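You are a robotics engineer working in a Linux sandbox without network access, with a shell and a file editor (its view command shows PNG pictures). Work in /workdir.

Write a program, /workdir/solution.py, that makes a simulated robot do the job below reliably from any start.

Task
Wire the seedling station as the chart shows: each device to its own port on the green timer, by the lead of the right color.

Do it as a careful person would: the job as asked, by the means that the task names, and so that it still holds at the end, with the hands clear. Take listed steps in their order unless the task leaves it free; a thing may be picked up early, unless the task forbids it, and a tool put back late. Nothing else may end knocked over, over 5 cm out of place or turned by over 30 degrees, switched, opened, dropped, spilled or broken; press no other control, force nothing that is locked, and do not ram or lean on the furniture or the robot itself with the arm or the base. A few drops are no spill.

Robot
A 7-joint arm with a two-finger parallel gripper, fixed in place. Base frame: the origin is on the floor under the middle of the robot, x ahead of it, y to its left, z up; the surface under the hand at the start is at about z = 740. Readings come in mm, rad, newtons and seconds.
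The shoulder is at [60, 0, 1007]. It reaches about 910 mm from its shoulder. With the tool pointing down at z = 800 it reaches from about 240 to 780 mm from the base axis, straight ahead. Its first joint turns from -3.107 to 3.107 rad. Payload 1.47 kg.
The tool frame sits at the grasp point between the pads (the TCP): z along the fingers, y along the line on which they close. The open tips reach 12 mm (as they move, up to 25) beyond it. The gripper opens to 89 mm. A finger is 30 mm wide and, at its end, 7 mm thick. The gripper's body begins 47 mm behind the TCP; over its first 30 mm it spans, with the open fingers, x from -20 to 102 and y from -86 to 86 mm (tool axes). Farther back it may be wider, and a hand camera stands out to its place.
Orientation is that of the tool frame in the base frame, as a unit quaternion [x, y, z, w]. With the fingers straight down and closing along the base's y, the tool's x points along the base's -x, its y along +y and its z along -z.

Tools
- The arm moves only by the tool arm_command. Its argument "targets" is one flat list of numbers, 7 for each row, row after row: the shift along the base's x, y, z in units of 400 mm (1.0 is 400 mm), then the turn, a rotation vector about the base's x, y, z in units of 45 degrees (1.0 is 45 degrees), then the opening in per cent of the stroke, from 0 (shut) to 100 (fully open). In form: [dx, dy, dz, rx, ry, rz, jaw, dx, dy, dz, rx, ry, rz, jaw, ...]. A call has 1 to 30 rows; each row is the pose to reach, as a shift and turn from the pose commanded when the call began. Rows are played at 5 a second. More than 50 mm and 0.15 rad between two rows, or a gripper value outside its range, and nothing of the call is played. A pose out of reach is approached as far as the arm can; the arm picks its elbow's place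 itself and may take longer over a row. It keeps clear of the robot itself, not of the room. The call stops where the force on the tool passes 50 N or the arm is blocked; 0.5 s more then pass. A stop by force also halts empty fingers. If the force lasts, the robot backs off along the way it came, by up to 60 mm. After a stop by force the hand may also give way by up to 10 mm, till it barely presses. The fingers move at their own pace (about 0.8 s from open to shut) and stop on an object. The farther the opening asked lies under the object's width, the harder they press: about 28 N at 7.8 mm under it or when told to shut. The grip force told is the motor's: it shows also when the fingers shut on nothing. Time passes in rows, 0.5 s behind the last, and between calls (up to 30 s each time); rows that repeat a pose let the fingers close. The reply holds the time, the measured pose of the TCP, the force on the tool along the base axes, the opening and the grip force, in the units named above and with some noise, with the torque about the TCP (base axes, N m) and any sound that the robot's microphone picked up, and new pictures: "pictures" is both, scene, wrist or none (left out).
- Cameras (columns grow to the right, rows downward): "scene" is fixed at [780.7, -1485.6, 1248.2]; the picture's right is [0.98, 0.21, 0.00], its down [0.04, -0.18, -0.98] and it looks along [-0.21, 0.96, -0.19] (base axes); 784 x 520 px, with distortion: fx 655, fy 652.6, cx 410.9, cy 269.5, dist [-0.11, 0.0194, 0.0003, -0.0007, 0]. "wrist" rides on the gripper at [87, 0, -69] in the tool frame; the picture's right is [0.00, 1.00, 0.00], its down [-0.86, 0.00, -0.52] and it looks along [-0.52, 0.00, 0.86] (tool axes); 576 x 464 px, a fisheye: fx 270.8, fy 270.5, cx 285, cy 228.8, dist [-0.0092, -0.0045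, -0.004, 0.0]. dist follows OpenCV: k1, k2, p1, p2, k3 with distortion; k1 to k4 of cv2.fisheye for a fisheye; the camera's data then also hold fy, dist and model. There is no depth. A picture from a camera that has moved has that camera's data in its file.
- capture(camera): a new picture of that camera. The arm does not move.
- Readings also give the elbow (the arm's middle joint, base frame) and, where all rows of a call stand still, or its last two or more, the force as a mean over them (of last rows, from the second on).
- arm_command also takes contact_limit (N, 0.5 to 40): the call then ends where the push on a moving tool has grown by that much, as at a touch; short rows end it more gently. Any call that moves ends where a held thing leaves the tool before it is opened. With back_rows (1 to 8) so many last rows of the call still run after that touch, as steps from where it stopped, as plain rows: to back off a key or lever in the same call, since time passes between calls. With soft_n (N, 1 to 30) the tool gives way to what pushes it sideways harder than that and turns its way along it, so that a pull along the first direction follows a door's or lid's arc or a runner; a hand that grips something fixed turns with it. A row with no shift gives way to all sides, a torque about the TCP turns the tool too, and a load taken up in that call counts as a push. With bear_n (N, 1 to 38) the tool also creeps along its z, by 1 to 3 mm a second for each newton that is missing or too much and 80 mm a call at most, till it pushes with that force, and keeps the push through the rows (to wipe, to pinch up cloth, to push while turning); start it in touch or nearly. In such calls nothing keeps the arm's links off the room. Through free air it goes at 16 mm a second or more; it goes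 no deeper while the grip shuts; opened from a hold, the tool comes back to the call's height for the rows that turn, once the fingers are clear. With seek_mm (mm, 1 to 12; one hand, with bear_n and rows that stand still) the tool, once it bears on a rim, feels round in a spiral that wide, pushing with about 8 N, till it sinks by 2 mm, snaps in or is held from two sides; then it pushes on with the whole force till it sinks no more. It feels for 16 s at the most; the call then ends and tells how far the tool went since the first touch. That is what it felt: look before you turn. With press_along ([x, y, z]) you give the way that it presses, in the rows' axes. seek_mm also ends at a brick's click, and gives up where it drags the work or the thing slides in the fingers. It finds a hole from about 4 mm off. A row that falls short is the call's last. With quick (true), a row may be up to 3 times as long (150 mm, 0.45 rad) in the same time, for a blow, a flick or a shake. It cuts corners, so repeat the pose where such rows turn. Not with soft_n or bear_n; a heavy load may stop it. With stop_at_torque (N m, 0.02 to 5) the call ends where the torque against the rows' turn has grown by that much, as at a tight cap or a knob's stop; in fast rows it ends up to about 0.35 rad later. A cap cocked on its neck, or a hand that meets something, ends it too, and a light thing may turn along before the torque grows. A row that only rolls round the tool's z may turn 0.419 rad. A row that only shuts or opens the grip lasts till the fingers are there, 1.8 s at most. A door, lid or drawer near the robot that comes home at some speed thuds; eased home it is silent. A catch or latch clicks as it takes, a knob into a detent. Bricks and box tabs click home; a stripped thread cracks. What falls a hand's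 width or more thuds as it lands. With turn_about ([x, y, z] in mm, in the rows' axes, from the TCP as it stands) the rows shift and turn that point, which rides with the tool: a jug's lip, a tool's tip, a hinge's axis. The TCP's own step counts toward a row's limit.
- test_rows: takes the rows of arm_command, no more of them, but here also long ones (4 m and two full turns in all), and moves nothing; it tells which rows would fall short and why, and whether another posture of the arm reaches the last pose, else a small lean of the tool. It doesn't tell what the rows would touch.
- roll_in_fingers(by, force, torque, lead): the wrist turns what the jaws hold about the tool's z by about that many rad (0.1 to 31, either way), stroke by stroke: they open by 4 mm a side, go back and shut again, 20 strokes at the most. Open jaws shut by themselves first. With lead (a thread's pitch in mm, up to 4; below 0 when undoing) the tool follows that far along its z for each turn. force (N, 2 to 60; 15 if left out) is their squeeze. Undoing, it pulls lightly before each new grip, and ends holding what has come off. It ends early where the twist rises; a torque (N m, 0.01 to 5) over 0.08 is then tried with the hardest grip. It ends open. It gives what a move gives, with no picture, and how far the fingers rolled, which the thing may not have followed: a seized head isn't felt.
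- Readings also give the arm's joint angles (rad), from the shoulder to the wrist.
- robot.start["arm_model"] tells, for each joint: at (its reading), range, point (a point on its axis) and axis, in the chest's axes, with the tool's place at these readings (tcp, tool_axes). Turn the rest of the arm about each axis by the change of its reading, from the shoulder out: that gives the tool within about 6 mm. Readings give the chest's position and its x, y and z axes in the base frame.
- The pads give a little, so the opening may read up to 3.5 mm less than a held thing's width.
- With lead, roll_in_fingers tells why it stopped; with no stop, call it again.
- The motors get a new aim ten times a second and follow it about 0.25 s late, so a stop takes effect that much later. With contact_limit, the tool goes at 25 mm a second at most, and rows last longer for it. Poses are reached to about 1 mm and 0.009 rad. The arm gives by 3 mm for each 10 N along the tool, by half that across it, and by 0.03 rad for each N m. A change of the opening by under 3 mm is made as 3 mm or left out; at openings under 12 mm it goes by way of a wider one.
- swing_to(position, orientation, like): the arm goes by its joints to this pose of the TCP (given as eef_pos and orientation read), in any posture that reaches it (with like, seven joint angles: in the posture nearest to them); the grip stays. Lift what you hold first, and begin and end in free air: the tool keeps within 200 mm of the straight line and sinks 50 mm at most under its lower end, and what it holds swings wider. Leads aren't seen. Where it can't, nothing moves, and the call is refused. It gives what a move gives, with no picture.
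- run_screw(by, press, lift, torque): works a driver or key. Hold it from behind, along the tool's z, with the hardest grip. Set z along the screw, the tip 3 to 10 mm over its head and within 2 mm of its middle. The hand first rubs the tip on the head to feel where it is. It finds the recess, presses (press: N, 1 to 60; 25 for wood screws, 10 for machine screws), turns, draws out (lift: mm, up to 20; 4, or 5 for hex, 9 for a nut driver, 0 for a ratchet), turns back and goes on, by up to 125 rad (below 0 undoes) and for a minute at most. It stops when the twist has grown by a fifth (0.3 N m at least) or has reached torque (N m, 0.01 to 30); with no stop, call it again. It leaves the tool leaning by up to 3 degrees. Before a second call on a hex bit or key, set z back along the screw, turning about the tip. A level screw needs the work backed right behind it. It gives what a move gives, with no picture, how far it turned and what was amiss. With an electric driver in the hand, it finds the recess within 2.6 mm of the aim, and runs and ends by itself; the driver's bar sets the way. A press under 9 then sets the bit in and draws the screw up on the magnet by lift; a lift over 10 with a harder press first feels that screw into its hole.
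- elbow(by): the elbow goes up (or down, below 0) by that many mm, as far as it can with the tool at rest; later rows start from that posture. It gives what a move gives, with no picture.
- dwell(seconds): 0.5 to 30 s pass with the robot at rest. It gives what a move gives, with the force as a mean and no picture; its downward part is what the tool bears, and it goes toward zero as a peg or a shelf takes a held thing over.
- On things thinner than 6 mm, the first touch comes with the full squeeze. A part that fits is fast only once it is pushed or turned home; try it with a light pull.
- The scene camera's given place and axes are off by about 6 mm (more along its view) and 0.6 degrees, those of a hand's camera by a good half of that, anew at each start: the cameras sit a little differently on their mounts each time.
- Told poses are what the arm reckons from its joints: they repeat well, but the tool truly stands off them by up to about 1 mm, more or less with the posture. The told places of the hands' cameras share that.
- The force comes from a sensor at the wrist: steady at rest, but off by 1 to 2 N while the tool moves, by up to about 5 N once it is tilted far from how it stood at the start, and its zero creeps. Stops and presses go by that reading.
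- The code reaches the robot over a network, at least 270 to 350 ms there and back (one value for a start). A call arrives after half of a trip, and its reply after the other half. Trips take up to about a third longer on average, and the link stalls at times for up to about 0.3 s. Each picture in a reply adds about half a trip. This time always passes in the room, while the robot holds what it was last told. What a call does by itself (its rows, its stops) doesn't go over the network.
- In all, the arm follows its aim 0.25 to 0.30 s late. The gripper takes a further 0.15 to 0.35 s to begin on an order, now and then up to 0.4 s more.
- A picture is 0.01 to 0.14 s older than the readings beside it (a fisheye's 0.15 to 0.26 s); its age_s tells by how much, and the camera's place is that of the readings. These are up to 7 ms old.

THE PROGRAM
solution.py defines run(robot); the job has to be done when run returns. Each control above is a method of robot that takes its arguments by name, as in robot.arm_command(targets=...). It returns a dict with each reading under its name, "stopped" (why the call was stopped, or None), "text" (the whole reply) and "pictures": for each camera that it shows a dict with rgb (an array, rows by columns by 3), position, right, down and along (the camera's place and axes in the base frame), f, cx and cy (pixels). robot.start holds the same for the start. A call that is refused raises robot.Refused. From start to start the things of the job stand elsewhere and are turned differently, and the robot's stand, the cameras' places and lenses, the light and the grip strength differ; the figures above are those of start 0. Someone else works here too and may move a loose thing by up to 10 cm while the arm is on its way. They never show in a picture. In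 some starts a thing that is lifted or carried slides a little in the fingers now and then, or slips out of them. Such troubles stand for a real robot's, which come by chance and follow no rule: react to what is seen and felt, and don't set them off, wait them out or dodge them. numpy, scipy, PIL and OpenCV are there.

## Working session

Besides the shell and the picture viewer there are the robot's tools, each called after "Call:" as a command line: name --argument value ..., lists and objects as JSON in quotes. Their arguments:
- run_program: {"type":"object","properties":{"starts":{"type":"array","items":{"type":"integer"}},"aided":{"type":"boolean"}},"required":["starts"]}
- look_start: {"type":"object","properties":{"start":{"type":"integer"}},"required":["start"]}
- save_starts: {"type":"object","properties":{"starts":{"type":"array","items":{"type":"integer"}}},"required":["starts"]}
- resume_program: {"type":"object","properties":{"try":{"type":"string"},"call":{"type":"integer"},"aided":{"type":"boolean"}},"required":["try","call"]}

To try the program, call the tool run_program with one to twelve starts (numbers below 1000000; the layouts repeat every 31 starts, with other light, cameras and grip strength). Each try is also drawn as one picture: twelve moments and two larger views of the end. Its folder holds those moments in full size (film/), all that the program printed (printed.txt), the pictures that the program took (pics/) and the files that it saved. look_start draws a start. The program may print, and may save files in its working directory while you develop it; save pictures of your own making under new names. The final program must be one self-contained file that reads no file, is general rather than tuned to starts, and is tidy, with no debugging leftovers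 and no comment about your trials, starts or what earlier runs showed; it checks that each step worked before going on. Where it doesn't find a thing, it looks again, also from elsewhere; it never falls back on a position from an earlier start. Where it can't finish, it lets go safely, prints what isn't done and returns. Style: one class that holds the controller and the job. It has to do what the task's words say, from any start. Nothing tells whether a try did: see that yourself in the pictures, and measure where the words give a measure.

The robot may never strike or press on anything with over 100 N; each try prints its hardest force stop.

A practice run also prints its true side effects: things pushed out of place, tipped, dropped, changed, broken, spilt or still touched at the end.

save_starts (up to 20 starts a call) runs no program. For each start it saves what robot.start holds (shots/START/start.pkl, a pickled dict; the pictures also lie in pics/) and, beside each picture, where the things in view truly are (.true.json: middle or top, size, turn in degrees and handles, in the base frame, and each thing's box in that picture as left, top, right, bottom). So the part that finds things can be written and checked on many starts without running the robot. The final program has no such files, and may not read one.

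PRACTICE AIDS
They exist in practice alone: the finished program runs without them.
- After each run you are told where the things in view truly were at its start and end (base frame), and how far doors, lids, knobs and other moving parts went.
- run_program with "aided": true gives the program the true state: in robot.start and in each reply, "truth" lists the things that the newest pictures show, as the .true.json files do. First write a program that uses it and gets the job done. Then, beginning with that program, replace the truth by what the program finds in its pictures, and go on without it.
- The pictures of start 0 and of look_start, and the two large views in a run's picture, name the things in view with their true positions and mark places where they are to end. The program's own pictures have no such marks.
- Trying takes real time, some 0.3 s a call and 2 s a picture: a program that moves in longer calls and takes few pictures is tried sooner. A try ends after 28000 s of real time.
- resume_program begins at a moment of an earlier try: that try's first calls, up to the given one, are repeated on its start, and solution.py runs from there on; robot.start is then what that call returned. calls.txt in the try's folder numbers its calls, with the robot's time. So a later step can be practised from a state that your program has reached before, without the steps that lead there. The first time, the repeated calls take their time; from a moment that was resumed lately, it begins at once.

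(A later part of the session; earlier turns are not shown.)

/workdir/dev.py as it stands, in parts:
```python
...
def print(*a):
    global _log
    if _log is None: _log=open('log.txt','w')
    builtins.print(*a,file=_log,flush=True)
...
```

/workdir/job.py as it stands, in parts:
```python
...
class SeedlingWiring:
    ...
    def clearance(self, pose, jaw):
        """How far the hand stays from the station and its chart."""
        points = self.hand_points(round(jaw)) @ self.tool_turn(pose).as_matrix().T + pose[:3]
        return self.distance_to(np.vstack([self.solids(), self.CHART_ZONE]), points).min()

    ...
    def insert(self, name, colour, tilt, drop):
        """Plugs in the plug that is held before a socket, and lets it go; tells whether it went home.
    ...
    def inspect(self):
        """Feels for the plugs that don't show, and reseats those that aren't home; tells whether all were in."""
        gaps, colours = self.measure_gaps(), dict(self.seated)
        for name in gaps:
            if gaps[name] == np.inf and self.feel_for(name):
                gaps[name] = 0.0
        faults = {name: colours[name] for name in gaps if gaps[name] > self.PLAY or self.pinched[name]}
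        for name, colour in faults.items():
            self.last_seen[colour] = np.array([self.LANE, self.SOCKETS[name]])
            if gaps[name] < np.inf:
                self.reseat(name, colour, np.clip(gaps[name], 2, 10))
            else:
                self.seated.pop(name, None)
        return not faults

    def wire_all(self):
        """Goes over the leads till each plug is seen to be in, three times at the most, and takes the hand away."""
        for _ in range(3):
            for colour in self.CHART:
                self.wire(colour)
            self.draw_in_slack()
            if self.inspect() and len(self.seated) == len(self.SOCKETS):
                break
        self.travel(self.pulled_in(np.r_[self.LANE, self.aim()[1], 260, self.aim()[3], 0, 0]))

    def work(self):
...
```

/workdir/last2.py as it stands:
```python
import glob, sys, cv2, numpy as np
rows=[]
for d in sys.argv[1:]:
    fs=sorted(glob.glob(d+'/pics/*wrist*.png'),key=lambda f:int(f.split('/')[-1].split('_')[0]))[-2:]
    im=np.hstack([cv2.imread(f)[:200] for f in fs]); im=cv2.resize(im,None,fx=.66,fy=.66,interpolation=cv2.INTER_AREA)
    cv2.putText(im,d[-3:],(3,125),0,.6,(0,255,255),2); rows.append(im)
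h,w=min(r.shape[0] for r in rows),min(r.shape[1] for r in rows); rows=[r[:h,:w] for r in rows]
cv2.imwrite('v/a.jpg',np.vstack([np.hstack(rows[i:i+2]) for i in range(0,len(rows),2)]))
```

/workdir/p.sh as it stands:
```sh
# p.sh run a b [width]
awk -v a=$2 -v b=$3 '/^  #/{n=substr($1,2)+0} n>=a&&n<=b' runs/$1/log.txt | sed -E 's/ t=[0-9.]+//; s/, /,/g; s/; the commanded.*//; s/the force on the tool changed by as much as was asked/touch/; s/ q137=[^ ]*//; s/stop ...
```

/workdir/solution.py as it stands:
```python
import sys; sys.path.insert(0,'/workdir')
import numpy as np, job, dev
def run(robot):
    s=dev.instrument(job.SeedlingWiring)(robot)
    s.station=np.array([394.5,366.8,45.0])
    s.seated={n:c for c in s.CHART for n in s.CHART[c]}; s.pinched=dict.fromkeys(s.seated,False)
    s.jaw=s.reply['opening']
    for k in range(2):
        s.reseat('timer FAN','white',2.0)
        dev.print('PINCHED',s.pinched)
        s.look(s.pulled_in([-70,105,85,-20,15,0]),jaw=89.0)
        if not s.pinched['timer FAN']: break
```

Call:
resume_program --try "066_start946" --call 845 --aided true

```text
start 946: the program ran to its end; ended at 2326 s after 76 calls; force stops 0; side effects: none; picture: runs/068_start946/film.png
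truly, at the start (base frame, mm): red lead middle [611.0, 234.0, 820.0]; red plug middle [687.0, 269.0, 748.0], turned -72.0 degrees; red plug middle [702.0, 224.0, 748.0], turned -72.0 degrees; yellow lead middle [164.0, 568.0, 743.0]; yellow plug middle [207.0, 671.0, 748.0], turned -28.0 degrees; yellow plug middle [249.0, 648.0, 748.0], turned -28.0 degrees; blue lead middle [726.0, 178.0, 743.0]; blue plug middle [834.0, 214.0, 748.0], turned -84.0 degrees; blue plug middle [839.0, 166.0, 748.0], turned -84.0 degrees; white lead middle [60.0, 697.0, 742.0]; white plug middle [174.0, 800.0, 748.0], turned -57.0 degrees; white plug middle [200.0, 760.0, 748.0], turned -57.0 degrees
truly, at the end (base frame, mm): red lead middle [321.0, 414.0, 784.0]; red plug middle [438.0, 301.0, 780.0], turned 163.0 degrees; red plug middle [217.0, 523.0, 779.0], turned -118.0 degrees; yellow lead middle [300.0, 396.0, 757.0]; yellow plug middle [273.0, 467.0, 780.0], turned -44.0 degrees; yellow plug middle [366.0, 374.0, 780.0], turned -44.0 degrees; blue lead middle [386.0, 223.0, 760.0]; blue plug middle [495.0, 245.0, 780.0], turned -46.0 degrees; blue plug middle [403.0, 338.0, 780.0], turned -44.0 degrees; white lead middle [365.0, 226.0, 759.0]; white plug middle [551.0, 189.0, 780.0], turned -47.0 degrees; white plug middle [327.0, 409.0, 781.0], turned -44.0 degrees; seedling flat middle [447.0, 755.0, 779.0], turned -45.0 degrees
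```

```bash
cd /workdir && cp solution_v16.py solution.py; sed 's/q137=[^ ]*//' runs/068_start946/log.txt | cut -c1-260; python - <<'E'
import glob,cv2,numpy as np
fs=sorted(glob.glob('runs/068_start946/pics/*wrist*.png'),key=lambda f:int(f.split('/')[-1].split('_')[0]))
ims=[cv2.resize(np.clip((cv2.imread(f)[150:400,100:500]/255.)**.75*255,0,255).astype('uint8'),None,fx=2,fy=2) for f in fs[-2:]]
cv2.imwrite('v/b.jpg',np.hstack(ims),[1,90])
import sys; sys.path.insert(0,'/workdir')
import job
s=job.SeedlingWiring.__new__(job.SeedlingWiring); s.station=np.array([394.5,366.8,45.0])
for n,v in s.SOCKETS.items():
    s.seated={m:'x' for m in s.SOCKETS if m!=n}
    print(n,[round(float(s.clearance(np.array([u,v,h,0,15,r]),16.0)),1) for u,h,r in ((-21,40,0),(-32,50,0),(-32,18,0),(-32,18,20),(-32,18,-20))])
E
```

```text
>> reseat
>> unplug
  #1 elbo t=2187.4 at=[-121.5, 78.0, 259.8, -1.5, 0.1, -0.0] F=[-0.1, -1.6, 0.8] w=26.8   out of reach, approached as far as the arm can: row 1
  #2 arm_ t=2188.9 at=[-70.8, 77.7, 150.8, -0.2, 14.6, -0.3] F=[-0.3, -1.7, 0.6] w=26.8   
  #3 arm_ t=2190.6 at=[-70.5, 78.0, 150.1, -0.2, 15.1, -0.1] F=[-0.2, -1.6, 0.9] w=29.9   
  #4 arm_ t=2192.1 at=[-30.4, 78.2, 69.1, -0.0, 14.9, 0.2] F=[-0.1, -1.6, 1.0] w=29.9   
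  #5 arm_ t=2194.6 at=[-22.5, 76.7, 40.0, -0.1, 15.0, -0.4] F=[-0.1, -1.5, 0.8] w=29.9   
  #6 arm_ t=2196.7 at=[-22.9, 78.8, 40.2, 0.2, 15.0, -0.3] F=[-0.2, 0.0, 1.0] w=16.1   
  #7 arm_ t=2200.0 at=[-47.3, 76.6, 39.8, -0.1, 15.1, -0.3] F=[-0.1, -1.5, 0.9] w=16.1   heard: pop
<< unplug True
>> sweep_face
  #8 arm_ t=2201.3 at=[-44.7, 79.0, 50.1, -0.0, 15.0, 0.2] F=[-0.1, -1.8, 0.7] w=16.1   
  #9 arm_ t=2204.3 at=[-29.9, 77.7, 49.1, 0.0, 14.9, -0.3] F=[-1.0, -1.6, 0.6] w=16.1   stopped in row 9: the force on the tool changed by as much as was asked; the commanded pose now lies on the row's line, as far along as the tool got
  #10 arm_ t=2205.6 at=[-29.8, 77.8, 50.5, 0.0, 14.9, -0.3] F=[-0.6, -1.6, 0.8] w=16.1   
  #11 arm_ t=2208.2 at=[-31.1, 77.8, 17.9, 0.0, 15.1, -0.3] F=[-0.4, -1.6, 1.3] w=16.1   
  #12 arm_ t=2210.9 at=[-40.5, 78.1, 50.2, -0.0, 14.9, 0.2] F=[-0.2, -1.5, 0.6] w=16.1   
<< sweep_face 
>> insert
  #13 arm_ t=2212.8 at=[-41.5, 77.8, 39.8, -0.0, 14.9, 0.2] F=[-0.2, -1.4, 0.8] w=16.1   
>> push_home
  #14 arm_ t=2215.2 at=[-28.7, 78.8, 40.3, 0.0, 15.1, -0.3] F=[0.6, -0.6, 2.1] w=16.1   stopped in row 7: the force on the tool changed by as much as was asked; the commanded pose now lies on the row's line, as far along as the tool got
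  #15 arm_ t=2216.5 at=[-29.8, 78.5, 40.3, 0.3, 15.0, -0.2] F=[-0.4, 0.3, 1.9] w=16.1   
  #16 arm_ t=2218.1 at=[-28.8, 78.7, 40.4, 0.0, 14.8, -0.3] F=[-2.8, -0.1, 0.8] w=16.1   
  #17 arm_ t=2219.6 at=[-27.2, 78.7, 40.4, 0.1, 14.9, 0.3] F=[-5.5, 0.0, 2.0] w=16.1   
  #18 arm_ t=2221.1 at=[-26.1, 78.8, 40.6, -0.2, 14.6, -0.1] F=[-7.9, -1.5, 2.0] w=16.1   
  #19 arm_ t=2222.7 at=[-25.9, 78.9, 40.5, -0.2, 14.7, -0.3] F=[-10.9, -1.8, 2.0] w=16.1   
  #20 arm_ t=2224.2 at=[-25.3, 78.8, 40.7, 0.2, 14.4, -0.0] F=[-14.3, -1.6, 2.5] w=16.1   
  #21 arm_ t=2225.7 at=[-24.7, 78.8, 40.7, 0.1, 14.6, 0.2] F=[-17.3, -1.8, 2.3] w=16.1   
  #22 arm_ t=2227.2 at=[-23.7, 78.8, 40.4, 0.1, 14.9, -0.2] F=[-18.7, -2.0, 0.6] w=16.1   
  #23 arm_ t=2228.7 at=[-23.2, 78.8, 40.4, 0.1, 14.7, -0.3] F=[-22.8, -2.3, 2.8] w=16.1   
  #24 arm_ t=2230.2 at=[-22.8, 78.6, 40.3, 0.1, 14.7, 0.0] F=[-26.3, -1.0, 2.9] w=16.1   
  #25 arm_ t=2231.7 at=[-22.7, 78.7, 40.4, 0.0, 14.3, -0.1] F=[-29.2, -1.7, 1.9] w=16.1   
  #26 arm_ t=2233.2 at=[-22.2, 78.7, 40.2, -0.2, 14.7, -0.1] F=[-32.0, -1.5, 1.6] w=16.1   
  #27 arm_ t=2234.6 at=[-21.9, 79.1, 40.3, 0.1, 14.4, 0.4] F=[-34.8, -1.6, 1.8] w=16.1   
  #28 arm_ t=2236.7 at=[-21.9, 79.1, 40.0, -0.0, 15.2, 0.1] F=[-1.3, -0.5, 1.3] w=16.1   
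<< push_home False
  #29 arm_ t=2238.6 at=[-38.3, 78.0, 39.8, -0.0, 14.9, 0.0] F=[-0.1, -1.9, 0.2] w=16.1   
  #30 arm_ t=2240.6 at=[-40.4, 78.3, 45.1, -0.0, 7.2, -0.4] F=[-0.1, -1.6, 0.7] w=16.1   
>> push_home
  #31 arm_ t=2242.8 at=[-27.9, 78.6, 46.3, 0.0, 7.3, 0.2] F=[-2.5, -1.2, 4.4] w=16.1   stopped in row 6: the force on the tool changed by as much as was asked; the commanded pose now lies on the row's line, as far along as the tool got
  #32 arm_ t=2244.2 at=[-27.8, 78.6, 46.4, 0.0, 7.0, 0.2] F=[-2.8, -1.6, 5.1] w=16.1   
  #33 arm_ t=2245.7 at=[-27.5, 78.6, 46.5, 0.1, 6.7, 0.1] F=[-4.6, -1.7, 3.8] w=16.1   
  #34 arm_ t=2247.3 at=[-27.5, 78.9, 46.6, -0.2, 6.5, 0.1] F=[-7.1, -1.4, 2.0] w=16.1   
  #35 arm_ t=2248.9 at=[-27.4, 78.8, 46.5, -0.1, 6.5, -0.1] F=[-10.4, -1.8, 2.0] w=16.1   
  #36 arm_ t=2250.4 at=[-26.8, 78.7, 46.2, 0.2, 6.5, -0.3] F=[-14.3, -2.1, 2.1] w=16.1   
  #37 arm_ t=2251.9 at=[-26.8, 78.7, 46.2, 0.1, 6.7, 0.1] F=[-19.0, -2.1, 3.3] w=16.1   
  #38 arm_ t=2253.4 at=[-26.6, 78.7, 46.3, 0.1, 6.3, 0.1] F=[-21.2, -1.8, 1.6] w=16.1   
  #39 arm_ t=2254.9 at=[-26.5, 78.7, 46.3, -0.0, 6.3, -0.3] F=[-24.3, -2.2, 1.5] w=16.1   
  #40 arm_ t=2256.8 at=[-26.6, 78.8, 46.1, 0.0, 7.1, 0.0] F=[-2.3, -1.7, 3.5] w=16.1   
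<< push_home False
  #41 arm_ t=2258.5 at=[-42.7, 78.4, 44.3, 0.0, 6.9, -0.0] F=[-0.0, -1.6, 0.9] w=16.1   
  #42 arm_ t=2260.4 at=[-40.9, 78.0, 42.5, 0.1, 14.9, 0.3] F=[-0.1, -1.6, 0.9] w=16.1   
>> push_home
  #43 arm_ t=2262.7 at=[-29.6, 79.1, 42.4, -0.4, 15.0, -0.2] F=[0.6, -1.6, 0.8] w=16.1   stopped in row 7: the force on the tool changed by as much as was asked; the commanded pose now lies on the row's line, as far along as the tool got
  #44 arm_ t=2264.0 at=[-30.0, 79.0, 42.3, -0.2, 15.1, -0.2] F=[-0.3, -0.7, 2.4] w=16.1   
  #45 arm_ t=2265.4 at=[-28.9, 78.8, 42.5, -0.1, 14.8, -0.1] F=[-1.9, -0.5, 1.2] w=16.1   
  #46 arm_ t=2266.9 at=[-27.3, 78.6, 42.6, -0.1, 14.6, -0.2] F=[-6.1, -1.1, 1.4] w=16.1   
  #47 arm_ t=2268.4 at=[-27.1, 78.6, 42.4, 0.1, 14.8, 0.3] F=[-9.7, -0.9, 1.6] w=16.1   
  #48 arm_ t=2269.9 at=[-26.7, 78.7, 42.5, -0.1, 14.5, -0.0] F=[-13.6, -2.4, 2.5] w=16.1   
  #49 arm_ t=2271.4 at=[-26.5, 78.8, 42.2, 0.0, 14.7, -0.2] F=[-16.4, -1.8, 2.1] w=16.1   
  #50 arm_ t=2272.9 at=[-26.2, 78.9, 42.2, 0.1, 14.6, 0.0] F=[-19.5, -1.7, 2.6] w=16.1   
  #51 arm_ t=2274.4 at=[-26.0, 78.8, 42.2, 0.2, 14.4, -0.0] F=[-22.5, -1.4, 3.0] w=16.1   
  #52 arm_ t=2275.9 at=[-25.4, 79.0, 42.1, -0.2, 14.7, 0.1] F=[-25.8, -2.3, 1.8] w=16.1   
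  #53 arm_ t=2277.5 at=[-25.4, 78.8, 42.1, 0.0, 14.7, -0.4] F=[-28.9, -2.1, 2.0] w=16.1   
  #54 arm_ t=2279.0 at=[-24.4, 78.8, 42.0, 0.2, 14.8, 0.2] F=[-33.6, -2.3, 2.6] w=16.1   
  #55 arm_ t=2280.9 at=[-24.4, 78.8, 41.8, 0.1, 15.1, 0.1] F=[-3.2, 0.2, 1.9] w=16.1   
<< push_home False
  #56 arm_ t=2283.4 at=[-41.0, 78.9, 40.5, 0.1, 14.9, 0.0] F=[0.1, -2.2, 0.9] w=16.1   
  #57 arm_ t=2285.4 at=[-40.6, 78.0, 38.4, 0.1, 22.9, -0.2] F=[-0.0, -1.8, 1.1] w=16.1   
>> push_home
  #58 arm_ t=2287.5 at=[-29.5, 78.5, 38.6, 0.3, 23.1, -0.0] F=[-1.3, -1.2, 4.0] w=16.1   stopped in row 6: the force on the tool changed by as much as was asked; the commanded pose now lies on the row's line, as far along as the tool got
  #59 arm_ t=2288.8 at=[-29.5, 78.5, 38.6, -0.1, 23.3, 0.1] F=[-0.6, 0.0, 3.2] w=16.1   
  #60 arm_ t=2290.3 at=[-28.8, 78.5, 38.8, 0.0, 22.8, 0.2] F=[-2.9, -1.0, 3.5] w=16.1   
  #61 arm_ t=2291.8 at=[-27.6, 78.7, 39.0, 0.1, 22.5, 0.1] F=[-5.7, -1.4, 3.2] w=16.1   
  #62 arm_ t=2293.3 at=[-27.0, 78.6, 38.9, 0.0, 23.0, -0.4] F=[-6.9, -1.3, 1.8] w=16.1   
  #63 arm_ t=2294.9 at=[-26.0, 78.6, 38.9, -0.0, 22.6, 0.1] F=[-10.1, -1.6, 1.7] w=16.1   
  #64 arm_ t=2296.4 at=[-25.5, 78.7, 39.0, -0.1, 22.5, 0.1] F=[-13.2, -2.6, 2.9] w=16.1   
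  #65 arm_ t=2297.9 at=[-25.0, 78.7, 38.8, 0.1, 22.8, -0.2] F=[-15.4, -1.6, 2.4] w=16.1   
  #66 arm_ t=2299.4 at=[-24.2, 78.7, 38.7, -0.0, 22.7, 0.1] F=[-18.6, -3.2, 3.2] w=16.1   
  #67 arm_ t=2300.9 at=[-23.6, 78.6, 38.9, 0.2, 22.5, 0.0] F=[-21.4, -1.8, 2.8] w=16.1   
  #68 arm_ t=2302.4 at=[-23.4, 78.8, 38.9, -0.1, 22.9, -0.4] F=[-24.7, -2.0, 2.9] w=16.1   
  #69 arm_ t=2303.9 at=[-22.8, 78.7, 38.9, 0.1, 22.6, 0.2] F=[-28.3, -2.6, 3.8] w=16.1   
  #70 arm_ t=2305.4 at=[-22.6, 78.8, 39.0, -0.1, 22.3, -0.3] F=[-30.3, -2.0, 2.3] w=16.1   
  #71 arm_ t=2306.9 at=[-21.2, 78.7, 38.7, -0.1, 22.9, -0.2] F=[-31.6, -2.8, 1.8] w=16.1   heard: snap
  #72 arm_ t=2309.0 at=[-22.4, 78.7, 38.6, 0.2, 22.9, -0.0] F=[-2.9, -0.3, 4.9] w=16.1   
<< push_home True
  #73 arm_ t=2312.4 at=[-23.3, 77.2, 38.6, 0.2, 22.9, -0.0] F=[-0.0, -1.8, 1.3] w=26.8   
  #74 arm_ t=2321.3 at=[-99.4, 76.7, 223.8, -1.1, 0.0, 0.0] F=[0.2, -1.5, 1.1] w=26.8   
<< insert True
<< reseat 
PINCHED {'timer LAMP': False, 'grow lamp': False, 'timer HEAT': False, 'heat mat': False, 'timer PROBE': False, 'soil probe': False, 'timer FAN': np.False_, 'fan': False}
  #75 arm_ t=2323.2 at=[-68.8, 105.5, 84.6, -19.9, 14.9, -0.3] F=[0.1, -2.0, 1.1] w=26.8   
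  #76 arm_ t=2325.9 at=[-69.5, 105.2, 84.6, -19.9, 14.8, -0.2] F=[-0.0, -1.7, 1.2] w=88.9  PIC TRUE r[-16,-78,40]/-152/91 r[-15,236,39]/-73/91 y[-15,156,40]/1/90 y[-15,25,40]/1/91 b[-15,-157,40]/-1/90 b[-14,-27,40]/1/90 w[-15,-237,40]/-2/91 w[-18,77,41]/1/87
heat mat [4.4, 15.4, 15.4, 5.9, 15.4]
grow lamp [4.4, 15.4, 15.4, 6.0, 5.9]
timer FAN [4.4, 15.4, 10.4, 0.0, 6.0]
timer LAMP [4.4, 15.4, 10.4, 0.0, 0.0]
timer PROBE [4.4, 15.4, 10.4, 0.0, 0.0]
timer HEAT [4.4, 15.4, 10.4, 6.0, 0.0]
soil probe [4.4, 15.4, 15.4, 5.9, 6.0]
fan [4.4, 15.4, 15.4, 15.4, 5.9]
```

View /workdir/v/b.jpg

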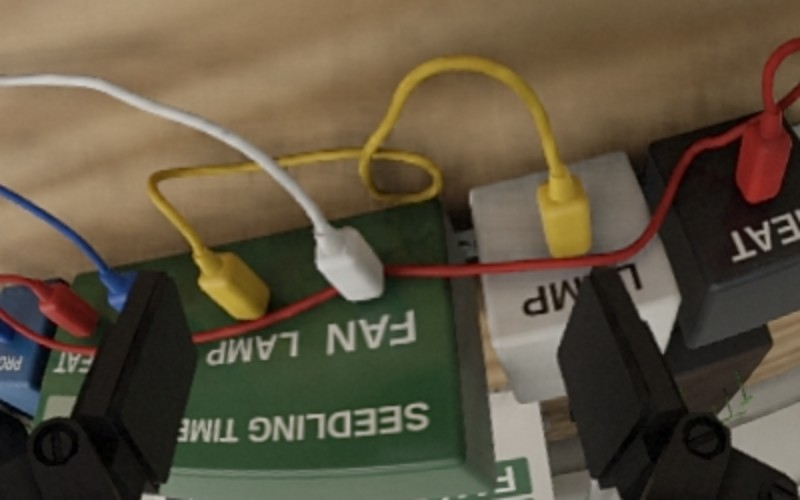

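```bash
cd /workdir && cp parts_v16/*.py parts/ && python - <<'E'
p='parts/70_job.py'; s=open(p).read()
def rep(a,b):
    global s
    assert s.count(a)==1,a
    s=s.replace(a,b)
rep('''        """Feels for the plugs that don't show, and reseats those that aren't home; tells whether all were in."""''',
    '''        """Feels for the plugs that don't show, and reseats those that aren't home; returns these by their sockets."""''')
rep("        return not faults\n","        return faults\n")
rep('''            if self.inspect() and len(self.seated) == len(self.SOCKETS):
                break
        self.travel(self.pulled_in(np.r_[self.LANE, self.aim()[1], 260, self.aim()[3], 0, 0]))
''','''            faults = self.inspect()
            if not faults and len(self.seated) == len(self.SOCKETS):
                break
        self.travel(self.pulled_in(np.r_[self.LANE, self.aim()[1], 260, self.aim()[3], 0, 0]))
        for name, colour in faults.items():
            if name in self.seated:
                print(f"Not confirmed: the {colour} plug has clicked into the {name} socket, "
                      "but it may stand out, or have a cord trapped behind it.")
''')
open(p,'w').write(s)
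E
bash build.sh && diff solution_v16.py job.py; cp job.py solution.py; cp job.py solution_v17.py; mkdir -p parts_v17 && cp parts/*.py parts_v17/; python -m py_compile solution.py && awk 'length>120' solution.py | wc -l; grep -n "open(\|pickle\|truth" solution.py; ls -d runs/*_start96[0-9] runs/*_start970 2>/dev/null
python - <<'E'
import sys; sys.path.insert(0,'/workdir')
import solution, numpy as np
class T(solution.SeedlingWiring):
    def __init__(s,f): s.f=f; s.seated={n:c for c in s.CHART for n in s.CHART[c]}; s.n=0
    def wire(s,c): pass
    def draw_in_slack(s): pass
    def inspect(s): s.n+=1; return s.f
    def travel(s,p): pass
    def pulled_in(s,p): return p
    def aim(s): return np.zeros(6)
for f in ({},{'timer FAN':'white'}):
    t=T(f); t.wire_all(); print('rounds',t.n)
E
```

```text
1391c1391
<         """Feels for the plugs that don't show, and reseats those that aren't home; tells whether all were in."""
---
>         """Feels for the plugs that don't show, and reseats those that aren't home; returns these by their sockets."""
1403c1403
<         return not faults
---
>         return faults
1411c1411,1412
<             if self.inspect() and len(self.seated) == len(self.SOCKETS):
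---
>             faults = self.inspect()
>             if not faults and len(self.seated) == len(self.SOCKETS):
1413a1415,1418
>         for name, colour in faults.items():
>             if name in self.seated:
>                 print(f"Not confirmed: the {colour} plug has clicked into the {name} socket, "
>                       "but it may stand out, or have a cord trapped behind it.")
0
rounds 1
Not confirmed: the white plug has clicked into the timer FAN socket, but it may stand out, or have a cord trapped behind it.
rounds 3
```

Call:
run_program --starts '[961,962,963,964,965,966,967,968,969,970]' --aided false

```text
start 961: the program ran to its end; ended at 885 s after 320 calls; force stops 0; side effects: none; picture: runs/069_start961/film.png
truly, at the start (base frame, mm): red lead middle [569.0, 125.0, 742.0]; red plug middle [653.0, 254.0, 748.0], turned -42.0 degrees; red plug middle [688.0, 222.0, 748.0], turned -42.0 degrees; yellow lead middle [107.0, 658.0, 744.0]; yellow plug middle [202.0, 716.0, 748.0], turned -66.0 degrees; yellow plug middle [222.0, 673.0, 748.0], turned -73.0 degrees; blue lead middle [724.0, 12.0, 743.0]; blue plug middle [732.0, 127.0, 748.0], turned -16.0 degrees; blue plug middle [778.0, 113.0, 748.0], turned -16.0 degrees; white lead middle [18.0, 657.0, 743.0]; white plug middle [95.0, 792.0, 748.0], turned -39.0 degrees; white plug middle [129.0, 761.0, 748.0], turned -40.0 degrees
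truly, at the end (base frame, mm): red lead middle [242.0, 387.0, 766.0]; red plug middle [182.0, 559.0, 780.0], turned -43.0 degrees; red plug middle [404.0, 337.0, 780.0], turned -45.0 degrees; yellow lead middle [233.0, 385.0, 761.0]; yellow plug middle [238.0, 501.0, 779.0], turned -43.0 degrees; yellow plug middle [330.0, 410.0, 779.0], turned 123.0 degrees; blue lead middle [346.0, 260.0, 761.0]; blue plug middle [459.0, 281.0, 780.0], turned -46.0 degrees; blue plug middle [367.0, 373.0, 780.0], turned -44.0 degrees; white lead middle [350.0, 325.0, 774.0]; white plug middle [517.0, 224.0, 780.0], turned 135.0 degrees; white plug middle [293.0, 446.0, 779.0], turned 136.0 degrees

start 962: the program ran to its end; ended at 798 s after 308 calls; force stops 0; side effects: none; picture: runs/069_start962/film.png
truly, at the start (base frame, mm): red lead middle [673.0, 119.0, 742.0]; red plug middle [773.0, 241.0, 748.0], turned -60.0 degrees; red plug middle [797.0, 200.0, 748.0], turned -60.0 degrees; yellow lead middle [76.0, 541.0, 743.0]; yellow plug middle [177.0, 595.0, 748.0], turned -74.0 degrees; yellow plug middle [190.0, 549.0, 748.0], turned -74.0 degrees; blue lead middle [739.0, -38.0, 743.0]; white lead middle [146.0, 632.0, 742.0]; white plug middle [291.0, 683.0, 748.0], turned -80.0 degrees; white plug middle [300.0, 635.0, 748.0], turned -80.0 degrees
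truly, at the end (base frame, mm): red lead middle [310.0, 312.0, 761.0]; red plug middle [252.0, 488.0, 780.0], turned -45.0 degrees; red plug middle [475.0, 266.0, 780.0], turned -45.0 degrees; yellow lead middle [289.0, 319.0, 757.0]; yellow plug middle [401.0, 339.0, 780.0], turned -45.0 degrees; yellow plug middle [309.0, 431.0, 779.0], turned -44.0 degrees; blue lead middle [418.0, 189.0, 759.0]; blue plug middle [529.0, 209.0, 780.0], turned -46.0 degrees; blue plug middle [438.0, 302.0, 780.0], turned -45.0 degrees; white lead middle [387.0, 205.0, 758.0]; white plug middle [587.0, 154.0, 780.0], turned -45.0 degrees; white plug middle [364.0, 375.0, 780.0], turned -45.0 degrees

start 963: the program ran to its end; ended at 982 s after 344 calls; force stops 0; side effects: none; picture: runs/069_start963/film.png
truly, at the start (base frame, mm): red lead middle [459.0, -385.0, 744.0]; red plug middle [579.0, -301.0, 748.0], turned -109.0 degrees; red plug middle [564.0, -346.0, 748.0], turned -109.0 degrees; yellow lead middle [439.0, 241.0, 743.0]; yellow plug middle [545.0, 265.0, 748.0], turned -79.0 degrees; yellow plug middle [554.0, 218.0, 748.0], turned -79.0 degrees; blue lead middle [431.0, -487.0, 743.0]; blue plug middle [546.0, -485.0, 748.0], turned -101.0 degrees; blue plug middle [536.0, -532.0, 748.0], turned -101.0 degrees; white lead middle [478.0, 329.0, 742.0]; white plug middle [626.0, 317.0, 748.0], turned -94.0 degrees; white plug middle [623.0, 269.0, 748.0], turned -94.0 degrees; wiring chart middle [793.0, -260.0, 873.0], turned -78.0 degrees; seedling flat middle [750.0, 167.0, 779.0], turned -90.0 degrees
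truly, at the end (base frame, mm): red lead middle [362.0, -14.0, 765.0]; red plug middle [424.0, 167.0, 780.0], turned -90.0 degrees; red plug middle [424.0, -148.0, 780.0], turned -90.0 degrees; yellow lead middle [347.0, 4.0, 761.0]; yellow plug middle [423.0, 86.0, 780.0], turned -88.0 degrees; yellow plug middle [424.0, -44.0, 780.0], turned -90.0 degrees; blue lead middle [329.0, -160.0, 759.0]; blue plug middle [423.0, -227.0, 780.0], turned -91.0 degrees; blue plug middle [424.0, -96.0, 780.0], turned -90.0 degrees; white lead middle [318.0, -134.0, 758.0]; white plug middle [424.0, -307.0, 780.0], turned -90.0 degrees; white plug middle [423.0, 8.0, 780.0], turned -90.0 degrees

start 964: the program ran to its end; ended at 876 s after 329 calls; force stops 0; side effects: none; picture: runs/069_start964/film.png
truly, at the start (base frame, mm): red lead middle [628.0, 85.0, 743.0]; red plug middle [716.0, 215.0, 748.0], turned -73.0 degrees; red plug middle [730.0, 169.0, 748.0], turned -73.0 degrees; yellow lead middle [218.0, 594.0, 743.0]; yellow plug middle [304.0, 669.0, 748.0], turned -61.0 degrees; yellow plug middle [327.0, 627.0, 748.0], turned -61.0 degrees; blue lead middle [698.0, 20.0, 743.0]; blue plug middle [767.0, 111.0, 748.0], turned -49.0 degrees; blue plug middle [798.0, 75.0, 748.0], turned -49.0 degrees; white lead middle [83.0, 522.0, 742.0]; white plug middle [116.0, 672.0, 748.0], turned -21.0 degrees; white plug middle [160.0, 655.0, 748.0], turned -21.0 degrees
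truly, at the end (base frame, mm): red lead middle [314.0, 309.0, 763.0]; red plug middle [252.0, 488.0, 780.0], turned -45.0 degrees; red plug middle [475.0, 266.0, 780.0], turned -46.0 degrees; yellow lead middle [288.0, 324.0, 759.0]; yellow plug middle [401.0, 339.0, 780.0], turned -45.0 degrees; yellow plug middle [308.0, 431.0, 780.0], turned -44.0 degrees; blue lead middle [418.0, 190.0, 759.0]; blue plug middle [531.0, 210.0, 780.0], turned -46.0 degrees; blue plug middle [438.0, 302.0, 780.0], turned -45.0 degrees; white lead middle [387.0, 202.0, 758.0]; white plug middle [587.0, 153.0, 780.0], turned -45.0 degrees; white plug middle [365.0, 376.0, 780.0], turned -45.0 degrees

start 965: the program ran to its end; ended at 975 s after 361 calls; force stops 0; side effects: none; picture: runs/069_start965/film.png
truly, at the start (base frame, mm): red lead middle [584.0, 148.0, 743.0]; red plug middle [651.0, 288.0, 748.0], turned -34.0 degrees; red plug middle [690.0, 260.0, 748.0], turned -34.0 degrees; yellow lead middle [163.0, 655.0, 748.0]; yellow plug middle [214.0, 751.0, 748.0], turned -31.0 degrees; yellow plug middle [255.0, 726.0, 748.0], turned -31.0 degrees; blue lead middle [581.0, 40.0, 744.0]; blue plug middle [678.0, 98.0, 748.0], turned -68.0 degrees; blue plug middle [695.0, 57.0, 748.0], turned -71.0 degrees; white lead middle [-12.0, 542.0, 740.0]; white plug middle [78.0, 666.0, 748.0], turned -45.0 degrees; white plug middle [112.0, 632.0, 748.0], turned -45.0 degrees
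truly, at the end (base frame, mm): red lead middle [221.0, 375.0, 762.0]; red plug middle [181.0, 558.0, 780.0], turned 135.0 degrees; red plug middle [404.0, 337.0, 779.0], turned 134.0 degrees; yellow lead middle [242.0, 389.0, 763.0]; yellow plug middle [238.0, 503.0, 780.0], turned -45.0 degrees; yellow plug middle [330.0, 410.0, 779.0], turned 116.0 degrees; blue lead middle [348.0, 261.0, 759.0]; blue plug middle [460.0, 281.0, 779.0], turned -46.0 degrees; blue plug middle [367.0, 373.0, 780.0], turned -45.0 degrees; white lead middle [331.0, 262.0, 760.0]; white plug middle [516.0, 224.0, 780.0], turned -45.0 degrees; white plug middle [293.0, 446.0, 780.0], turned -44.0 degrees

start 966: the program ran to its end; ended at 1076 s after 398 calls; force stops 0; side effects: none; picture: runs/069_start966/film.png
truly, at the start (base frame, mm): red lead middle [689.0, 133.0, 743.0]; red plug middle [752.0, 273.0, 748.0], turned -33.0 degrees; yellow lead middle [224.0, 590.0, 743.0]; yellow plug middle [309.0, 664.0, 748.0], turned -56.0 degrees; yellow plug middle [336.0, 624.0, 748.0], turned -56.0 degrees; blue lead middle [697.0, 18.0, 743.0]; blue plug middle [803.0, 61.0, 748.0], turned -80.0 degrees; blue plug middle [811.0, 14.0, 748.0], turned -80.0 degrees; white lead middle [143.0, 712.0, 742.0]; white plug middle [276.0, 788.0, 748.0], turned -69.0 degrees; white plug middle [293.0, 743.0, 748.0], turned -69.0 degrees
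truly, at the end (base frame, mm): red lead middle [340.0, 334.0, 757.0]; red plug middle [510.0, 301.0, 779.0], turned -46.0 degrees; red plug middle [288.0, 523.0, 780.0], turned 133.0 degrees; yellow lead middle [347.0, 351.0, 766.0]; yellow plug middle [344.0, 467.0, 780.0], turned -44.0 degrees; yellow plug middle [436.0, 375.0, 779.0], turned -45.0 degrees; blue lead middle [454.0, 225.0, 758.0]; blue plug middle [566.0, 245.0, 779.0], turned -46.0 degrees; blue plug middle [473.0, 337.0, 779.0], turned -44.0 degrees; white lead middle [423.0, 244.0, 756.0]; white plug middle [623.0, 188.0, 779.0], turned -45.0 degrees; white plug middle [400.0, 411.0, 780.0], turned -45.0 degrees

start 967: the program ran to its end; ended at 811 s after 316 calls; force stops 0; side effects: none; picture: runs/069_start967/film.png
truly, at the start (base frame, mm): red lead middle [570.0, 164.0, 742.0]; red plug middle [649.0, 300.0, 748.0], turned -51.0 degrees; red plug middle [679.0, 263.0, 748.0], turned -51.0 degrees; yellow lead middle [68.0, 628.0, 742.0]; yellow plug middle [163.0, 694.0, 748.0], turned -71.0 degrees; yellow plug middle [179.0, 649.0, 748.0], turned -71.0 degrees; blue lead middle [643.0, -20.0, 743.0]; blue plug middle [656.0, 93.0, 748.0], turned -19.0 degrees; blue plug middle [701.0, 78.0, 748.0], turned -19.0 degrees; white lead middle [-103.0, 642.0, 742.0]; white plug middle [34.0, 711.0, 748.0], turned -72.0 degrees; white plug middle [49.0, 665.0, 748.0], turned -72.0 degrees
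truly, at the end (base frame, mm): red lead middle [185.0, 338.0, 754.0]; red plug middle [368.0, 301.0, 780.0], turned -46.0 degrees; red plug middle [146.0, 524.0, 780.0], turned -44.0 degrees; yellow lead middle [215.0, 348.0, 767.0]; yellow plug middle [203.0, 466.0, 780.0], turned -43.0 degrees; yellow plug middle [295.0, 375.0, 780.0], turned -45.0 degrees; blue lead middle [311.0, 224.0, 758.0]; blue plug middle [424.0, 245.0, 779.0], turned -46.0 degrees; blue plug middle [332.0, 337.0, 779.0], turned -44.0 degrees; white lead middle [288.0, 233.0, 759.0]; white plug middle [481.0, 188.0, 779.0], turned -45.0 degrees; white plug middle [259.0, 411.0, 780.0], turned -45.0 degrees

start 968: the program ran to its end; ended at 948 s after 367 calls; force stops 0; side effects: none; picture: runs/069_start968/film.png
truly, at the start (base frame, mm): red lead middle [688.0, 21.0, 743.0]; red plug middle [702.0, 177.0, 748.0], turned -18.0 degrees; red plug middle [754.0, 159.0, 749.0], turned -16.0 degrees; yellow lead middle [222.0, 574.0, 743.0]; yellow plug middle [291.0, 658.0, 748.0], turned -41.0 degrees; yellow plug middle [327.0, 627.0, 748.0], turned -41.0 degrees; blue lead middle [700.0, 78.0, 744.0]; blue plug middle [802.0, 133.0, 748.0], turned -73.0 degrees; blue plug middle [813.0, 84.0, 748.0], turned -73.0 degrees; white lead middle [77.0, 647.0, 742.0]; white plug middle [169.0, 770.0, 748.0], turned -46.0 degrees; white plug middle [202.0, 735.0, 748.0], turned -46.0 degrees
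truly, at the end (base frame, mm): red lead middle [274.0, 288.0, 758.0]; red plug middle [475.0, 266.0, 780.0], turned 135.0 degrees; red plug middle [252.0, 489.0, 780.0], turned 135.0 degrees; yellow lead middle [313.0, 317.0, 765.0]; yellow plug middle [309.0, 432.0, 780.0], turned -45.0 degrees; yellow plug middle [401.0, 339.0, 780.0], turned -45.0 degrees; blue lead middle [420.0, 189.0, 759.0]; blue plug middle [531.0, 210.0, 780.0], turned -45.0 degrees; blue plug middle [437.0, 302.0, 780.0], turned -45.0 degrees; white lead middle [389.0, 204.0, 759.0]; white plug middle [587.0, 153.0, 780.0], turned -45.0 degrees; white plug middle [364.0, 376.0, 780.0], turned -45.0 degrees

start 969: the program ran to its end; ended at 960 s after 356 calls; force stops 0; side effects: none; picture: runs/069_start969/film.png
truly, at the start (base frame, mm): red lead middle [655.0, 152.0, 742.0]; red plug middle [747.0, 276.0, 748.0], turned -46.0 degrees; red plug middle [780.0, 242.0, 748.0], turned -46.0 degrees; yellow lead middle [188.0, 645.0, 745.0]; yellow plug middle [280.0, 710.0, 749.0], turned -69.0 degrees; yellow plug middle [298.0, 674.0, 748.0], turned -64.0 degrees; blue lead middle [688.0, 21.0, 743.0]; blue plug middle [719.0, 131.0, 748.0], turned -28.0 degrees; blue plug middle [762.0, 109.0, 748.0], turned -28.0 degrees; white lead middle [180.0, 639.0, 743.0]; white plug middle [210.0, 790.0, 748.0], turned -22.0 degrees; white plug middle [255.0, 774.0, 748.0], turned -21.0 degrees
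truly, at the end (base frame, mm): red lead middle [309.0, 385.0, 756.0]; red plug middle [475.0, 337.0, 780.0], turned -45.0 degrees; red plug middle [252.0, 559.0, 780.0], turned -43.0 degrees; yellow lead middle [309.0, 395.0, 763.0]; yellow plug middle [309.0, 502.0, 780.0], turned -43.0 degrees; yellow plug middle [401.0, 410.0, 780.0], turned -46.0 degrees; blue lead middle [418.0, 260.0, 759.0]; blue plug middle [531.0, 281.0, 780.0], turned -45.0 degrees; blue plug middle [438.0, 373.0, 780.0], turned -45.0 degrees; white lead middle [389.0, 292.0, 768.0]; white plug middle [365.0, 447.0, 780.0], turned -45.0 degrees; white plug middle [587.0, 224.0, 780.0], turned -45.0 degrees

start 970: the program ran to its end; ended at 906 s after 343 calls; force stops 0; side effects: none; picture: runs/069_start970/film.png
truly, at the start (base frame, mm): red lead middle [603.0, 78.0, 799.0]; red plug middle [680.0, 169.0, 750.0], turned -51.0 degrees; red plug middle [712.0, 133.0, 748.0], turned -51.0 degrees; yellow lead middle [174.0, 598.0, 743.0]; yellow plug middle [270.0, 661.0, 748.0], turned -69.0 degrees; yellow plug middle [287.0, 617.0, 748.0], turned -69.0 degrees; blue lead middle [640.0, 42.0, 743.0]; blue plug middle [741.0, 96.0, 748.0], turned -74.0 degrees; blue plug middle [754.0, 50.0, 748.0], turned -74.0 degrees; white lead middle [45.0, 586.0, 742.0]; white plug middle [126.0, 717.0, 748.0], turned -41.0 degrees; white plug middle [162.0, 686.0, 748.0], turned -41.0 degrees; wiring chart middle [704.0, 418.0, 873.0], turned -57.0 degrees; seedling flat middle [447.0, 684.0, 779.0], turned -45.0 degrees
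truly, at the end (base frame, mm): red lead middle [294.0, 270.0, 771.0]; red plug middle [217.0, 453.0, 780.0], turned 105.0 degrees; red plug middle [439.0, 231.0, 780.0], turned -45.0 degrees; yellow lead middle [253.0, 283.0, 759.0]; yellow plug middle [366.0, 304.0, 780.0], turned -45.0 degrees; yellow plug middle [273.0, 396.0, 780.0], turned -44.0 degrees; blue lead middle [382.0, 158.0, 759.0]; blue plug middle [495.0, 175.0, 780.0], turned -45.0 degrees; blue plug middle [403.0, 267.0, 780.0], turned -45.0 degrees; white lead middle [355.0, 156.0, 759.0]; white plug middle [552.0, 118.0, 780.0], turned -45.0 degrees; white plug middle [329.0, 341.0, 780.0], turned -45.0 degrees
```

```bash
cd /workdir && cmp solution.py solution_v17.py && cmp solution.py runs/069_start970/solution.py && echo same; for d in runs/069*; do echo "== $d: $(cat $d/printed.txt)"; done; python last2.py runs/069*
```

```text
same
== runs/069_start961: 
== runs/069_start962: 
== runs/069_start963: 
== runs/069_start964: 
== runs/069_start965: 
== runs/069_start966: 
== runs/069_start967: 
== runs/069_start968: 
== runs/069_start969: 
== runs/069_start970: 
```

View /workdir/v/a.jpg

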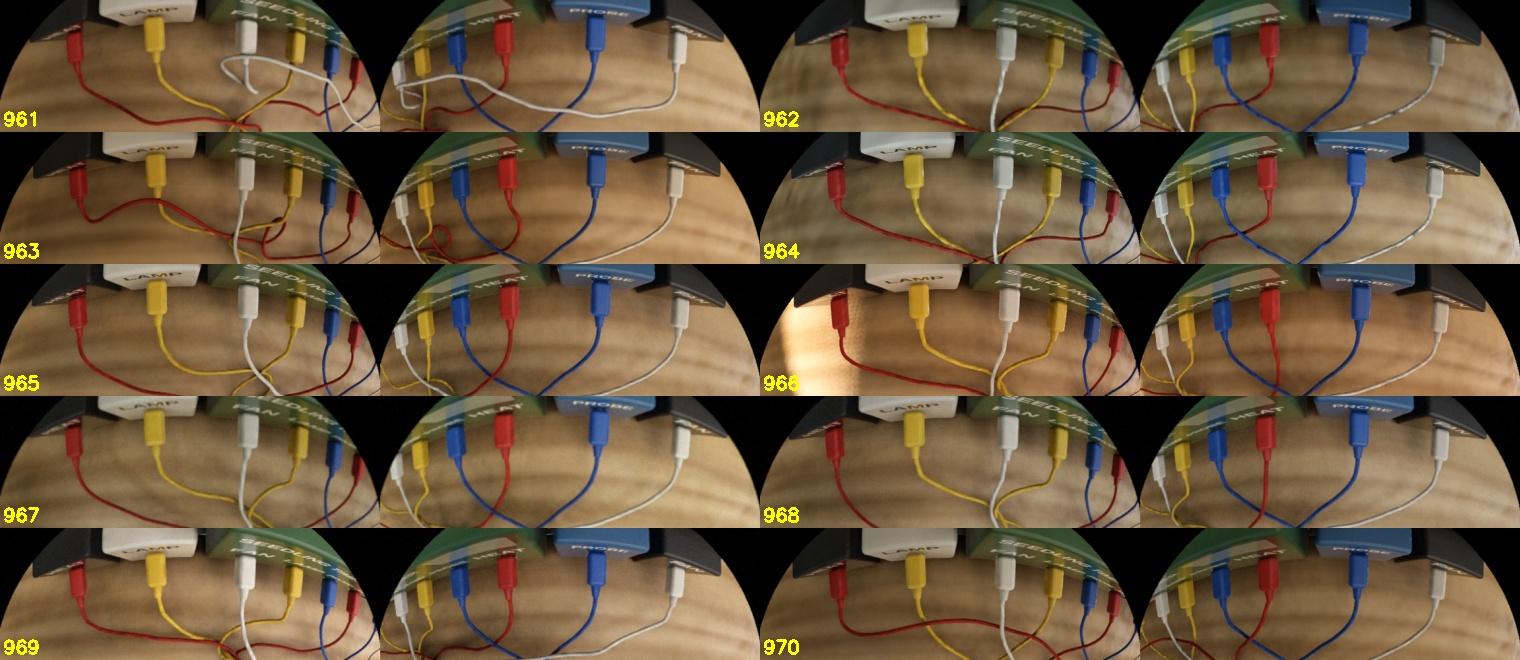

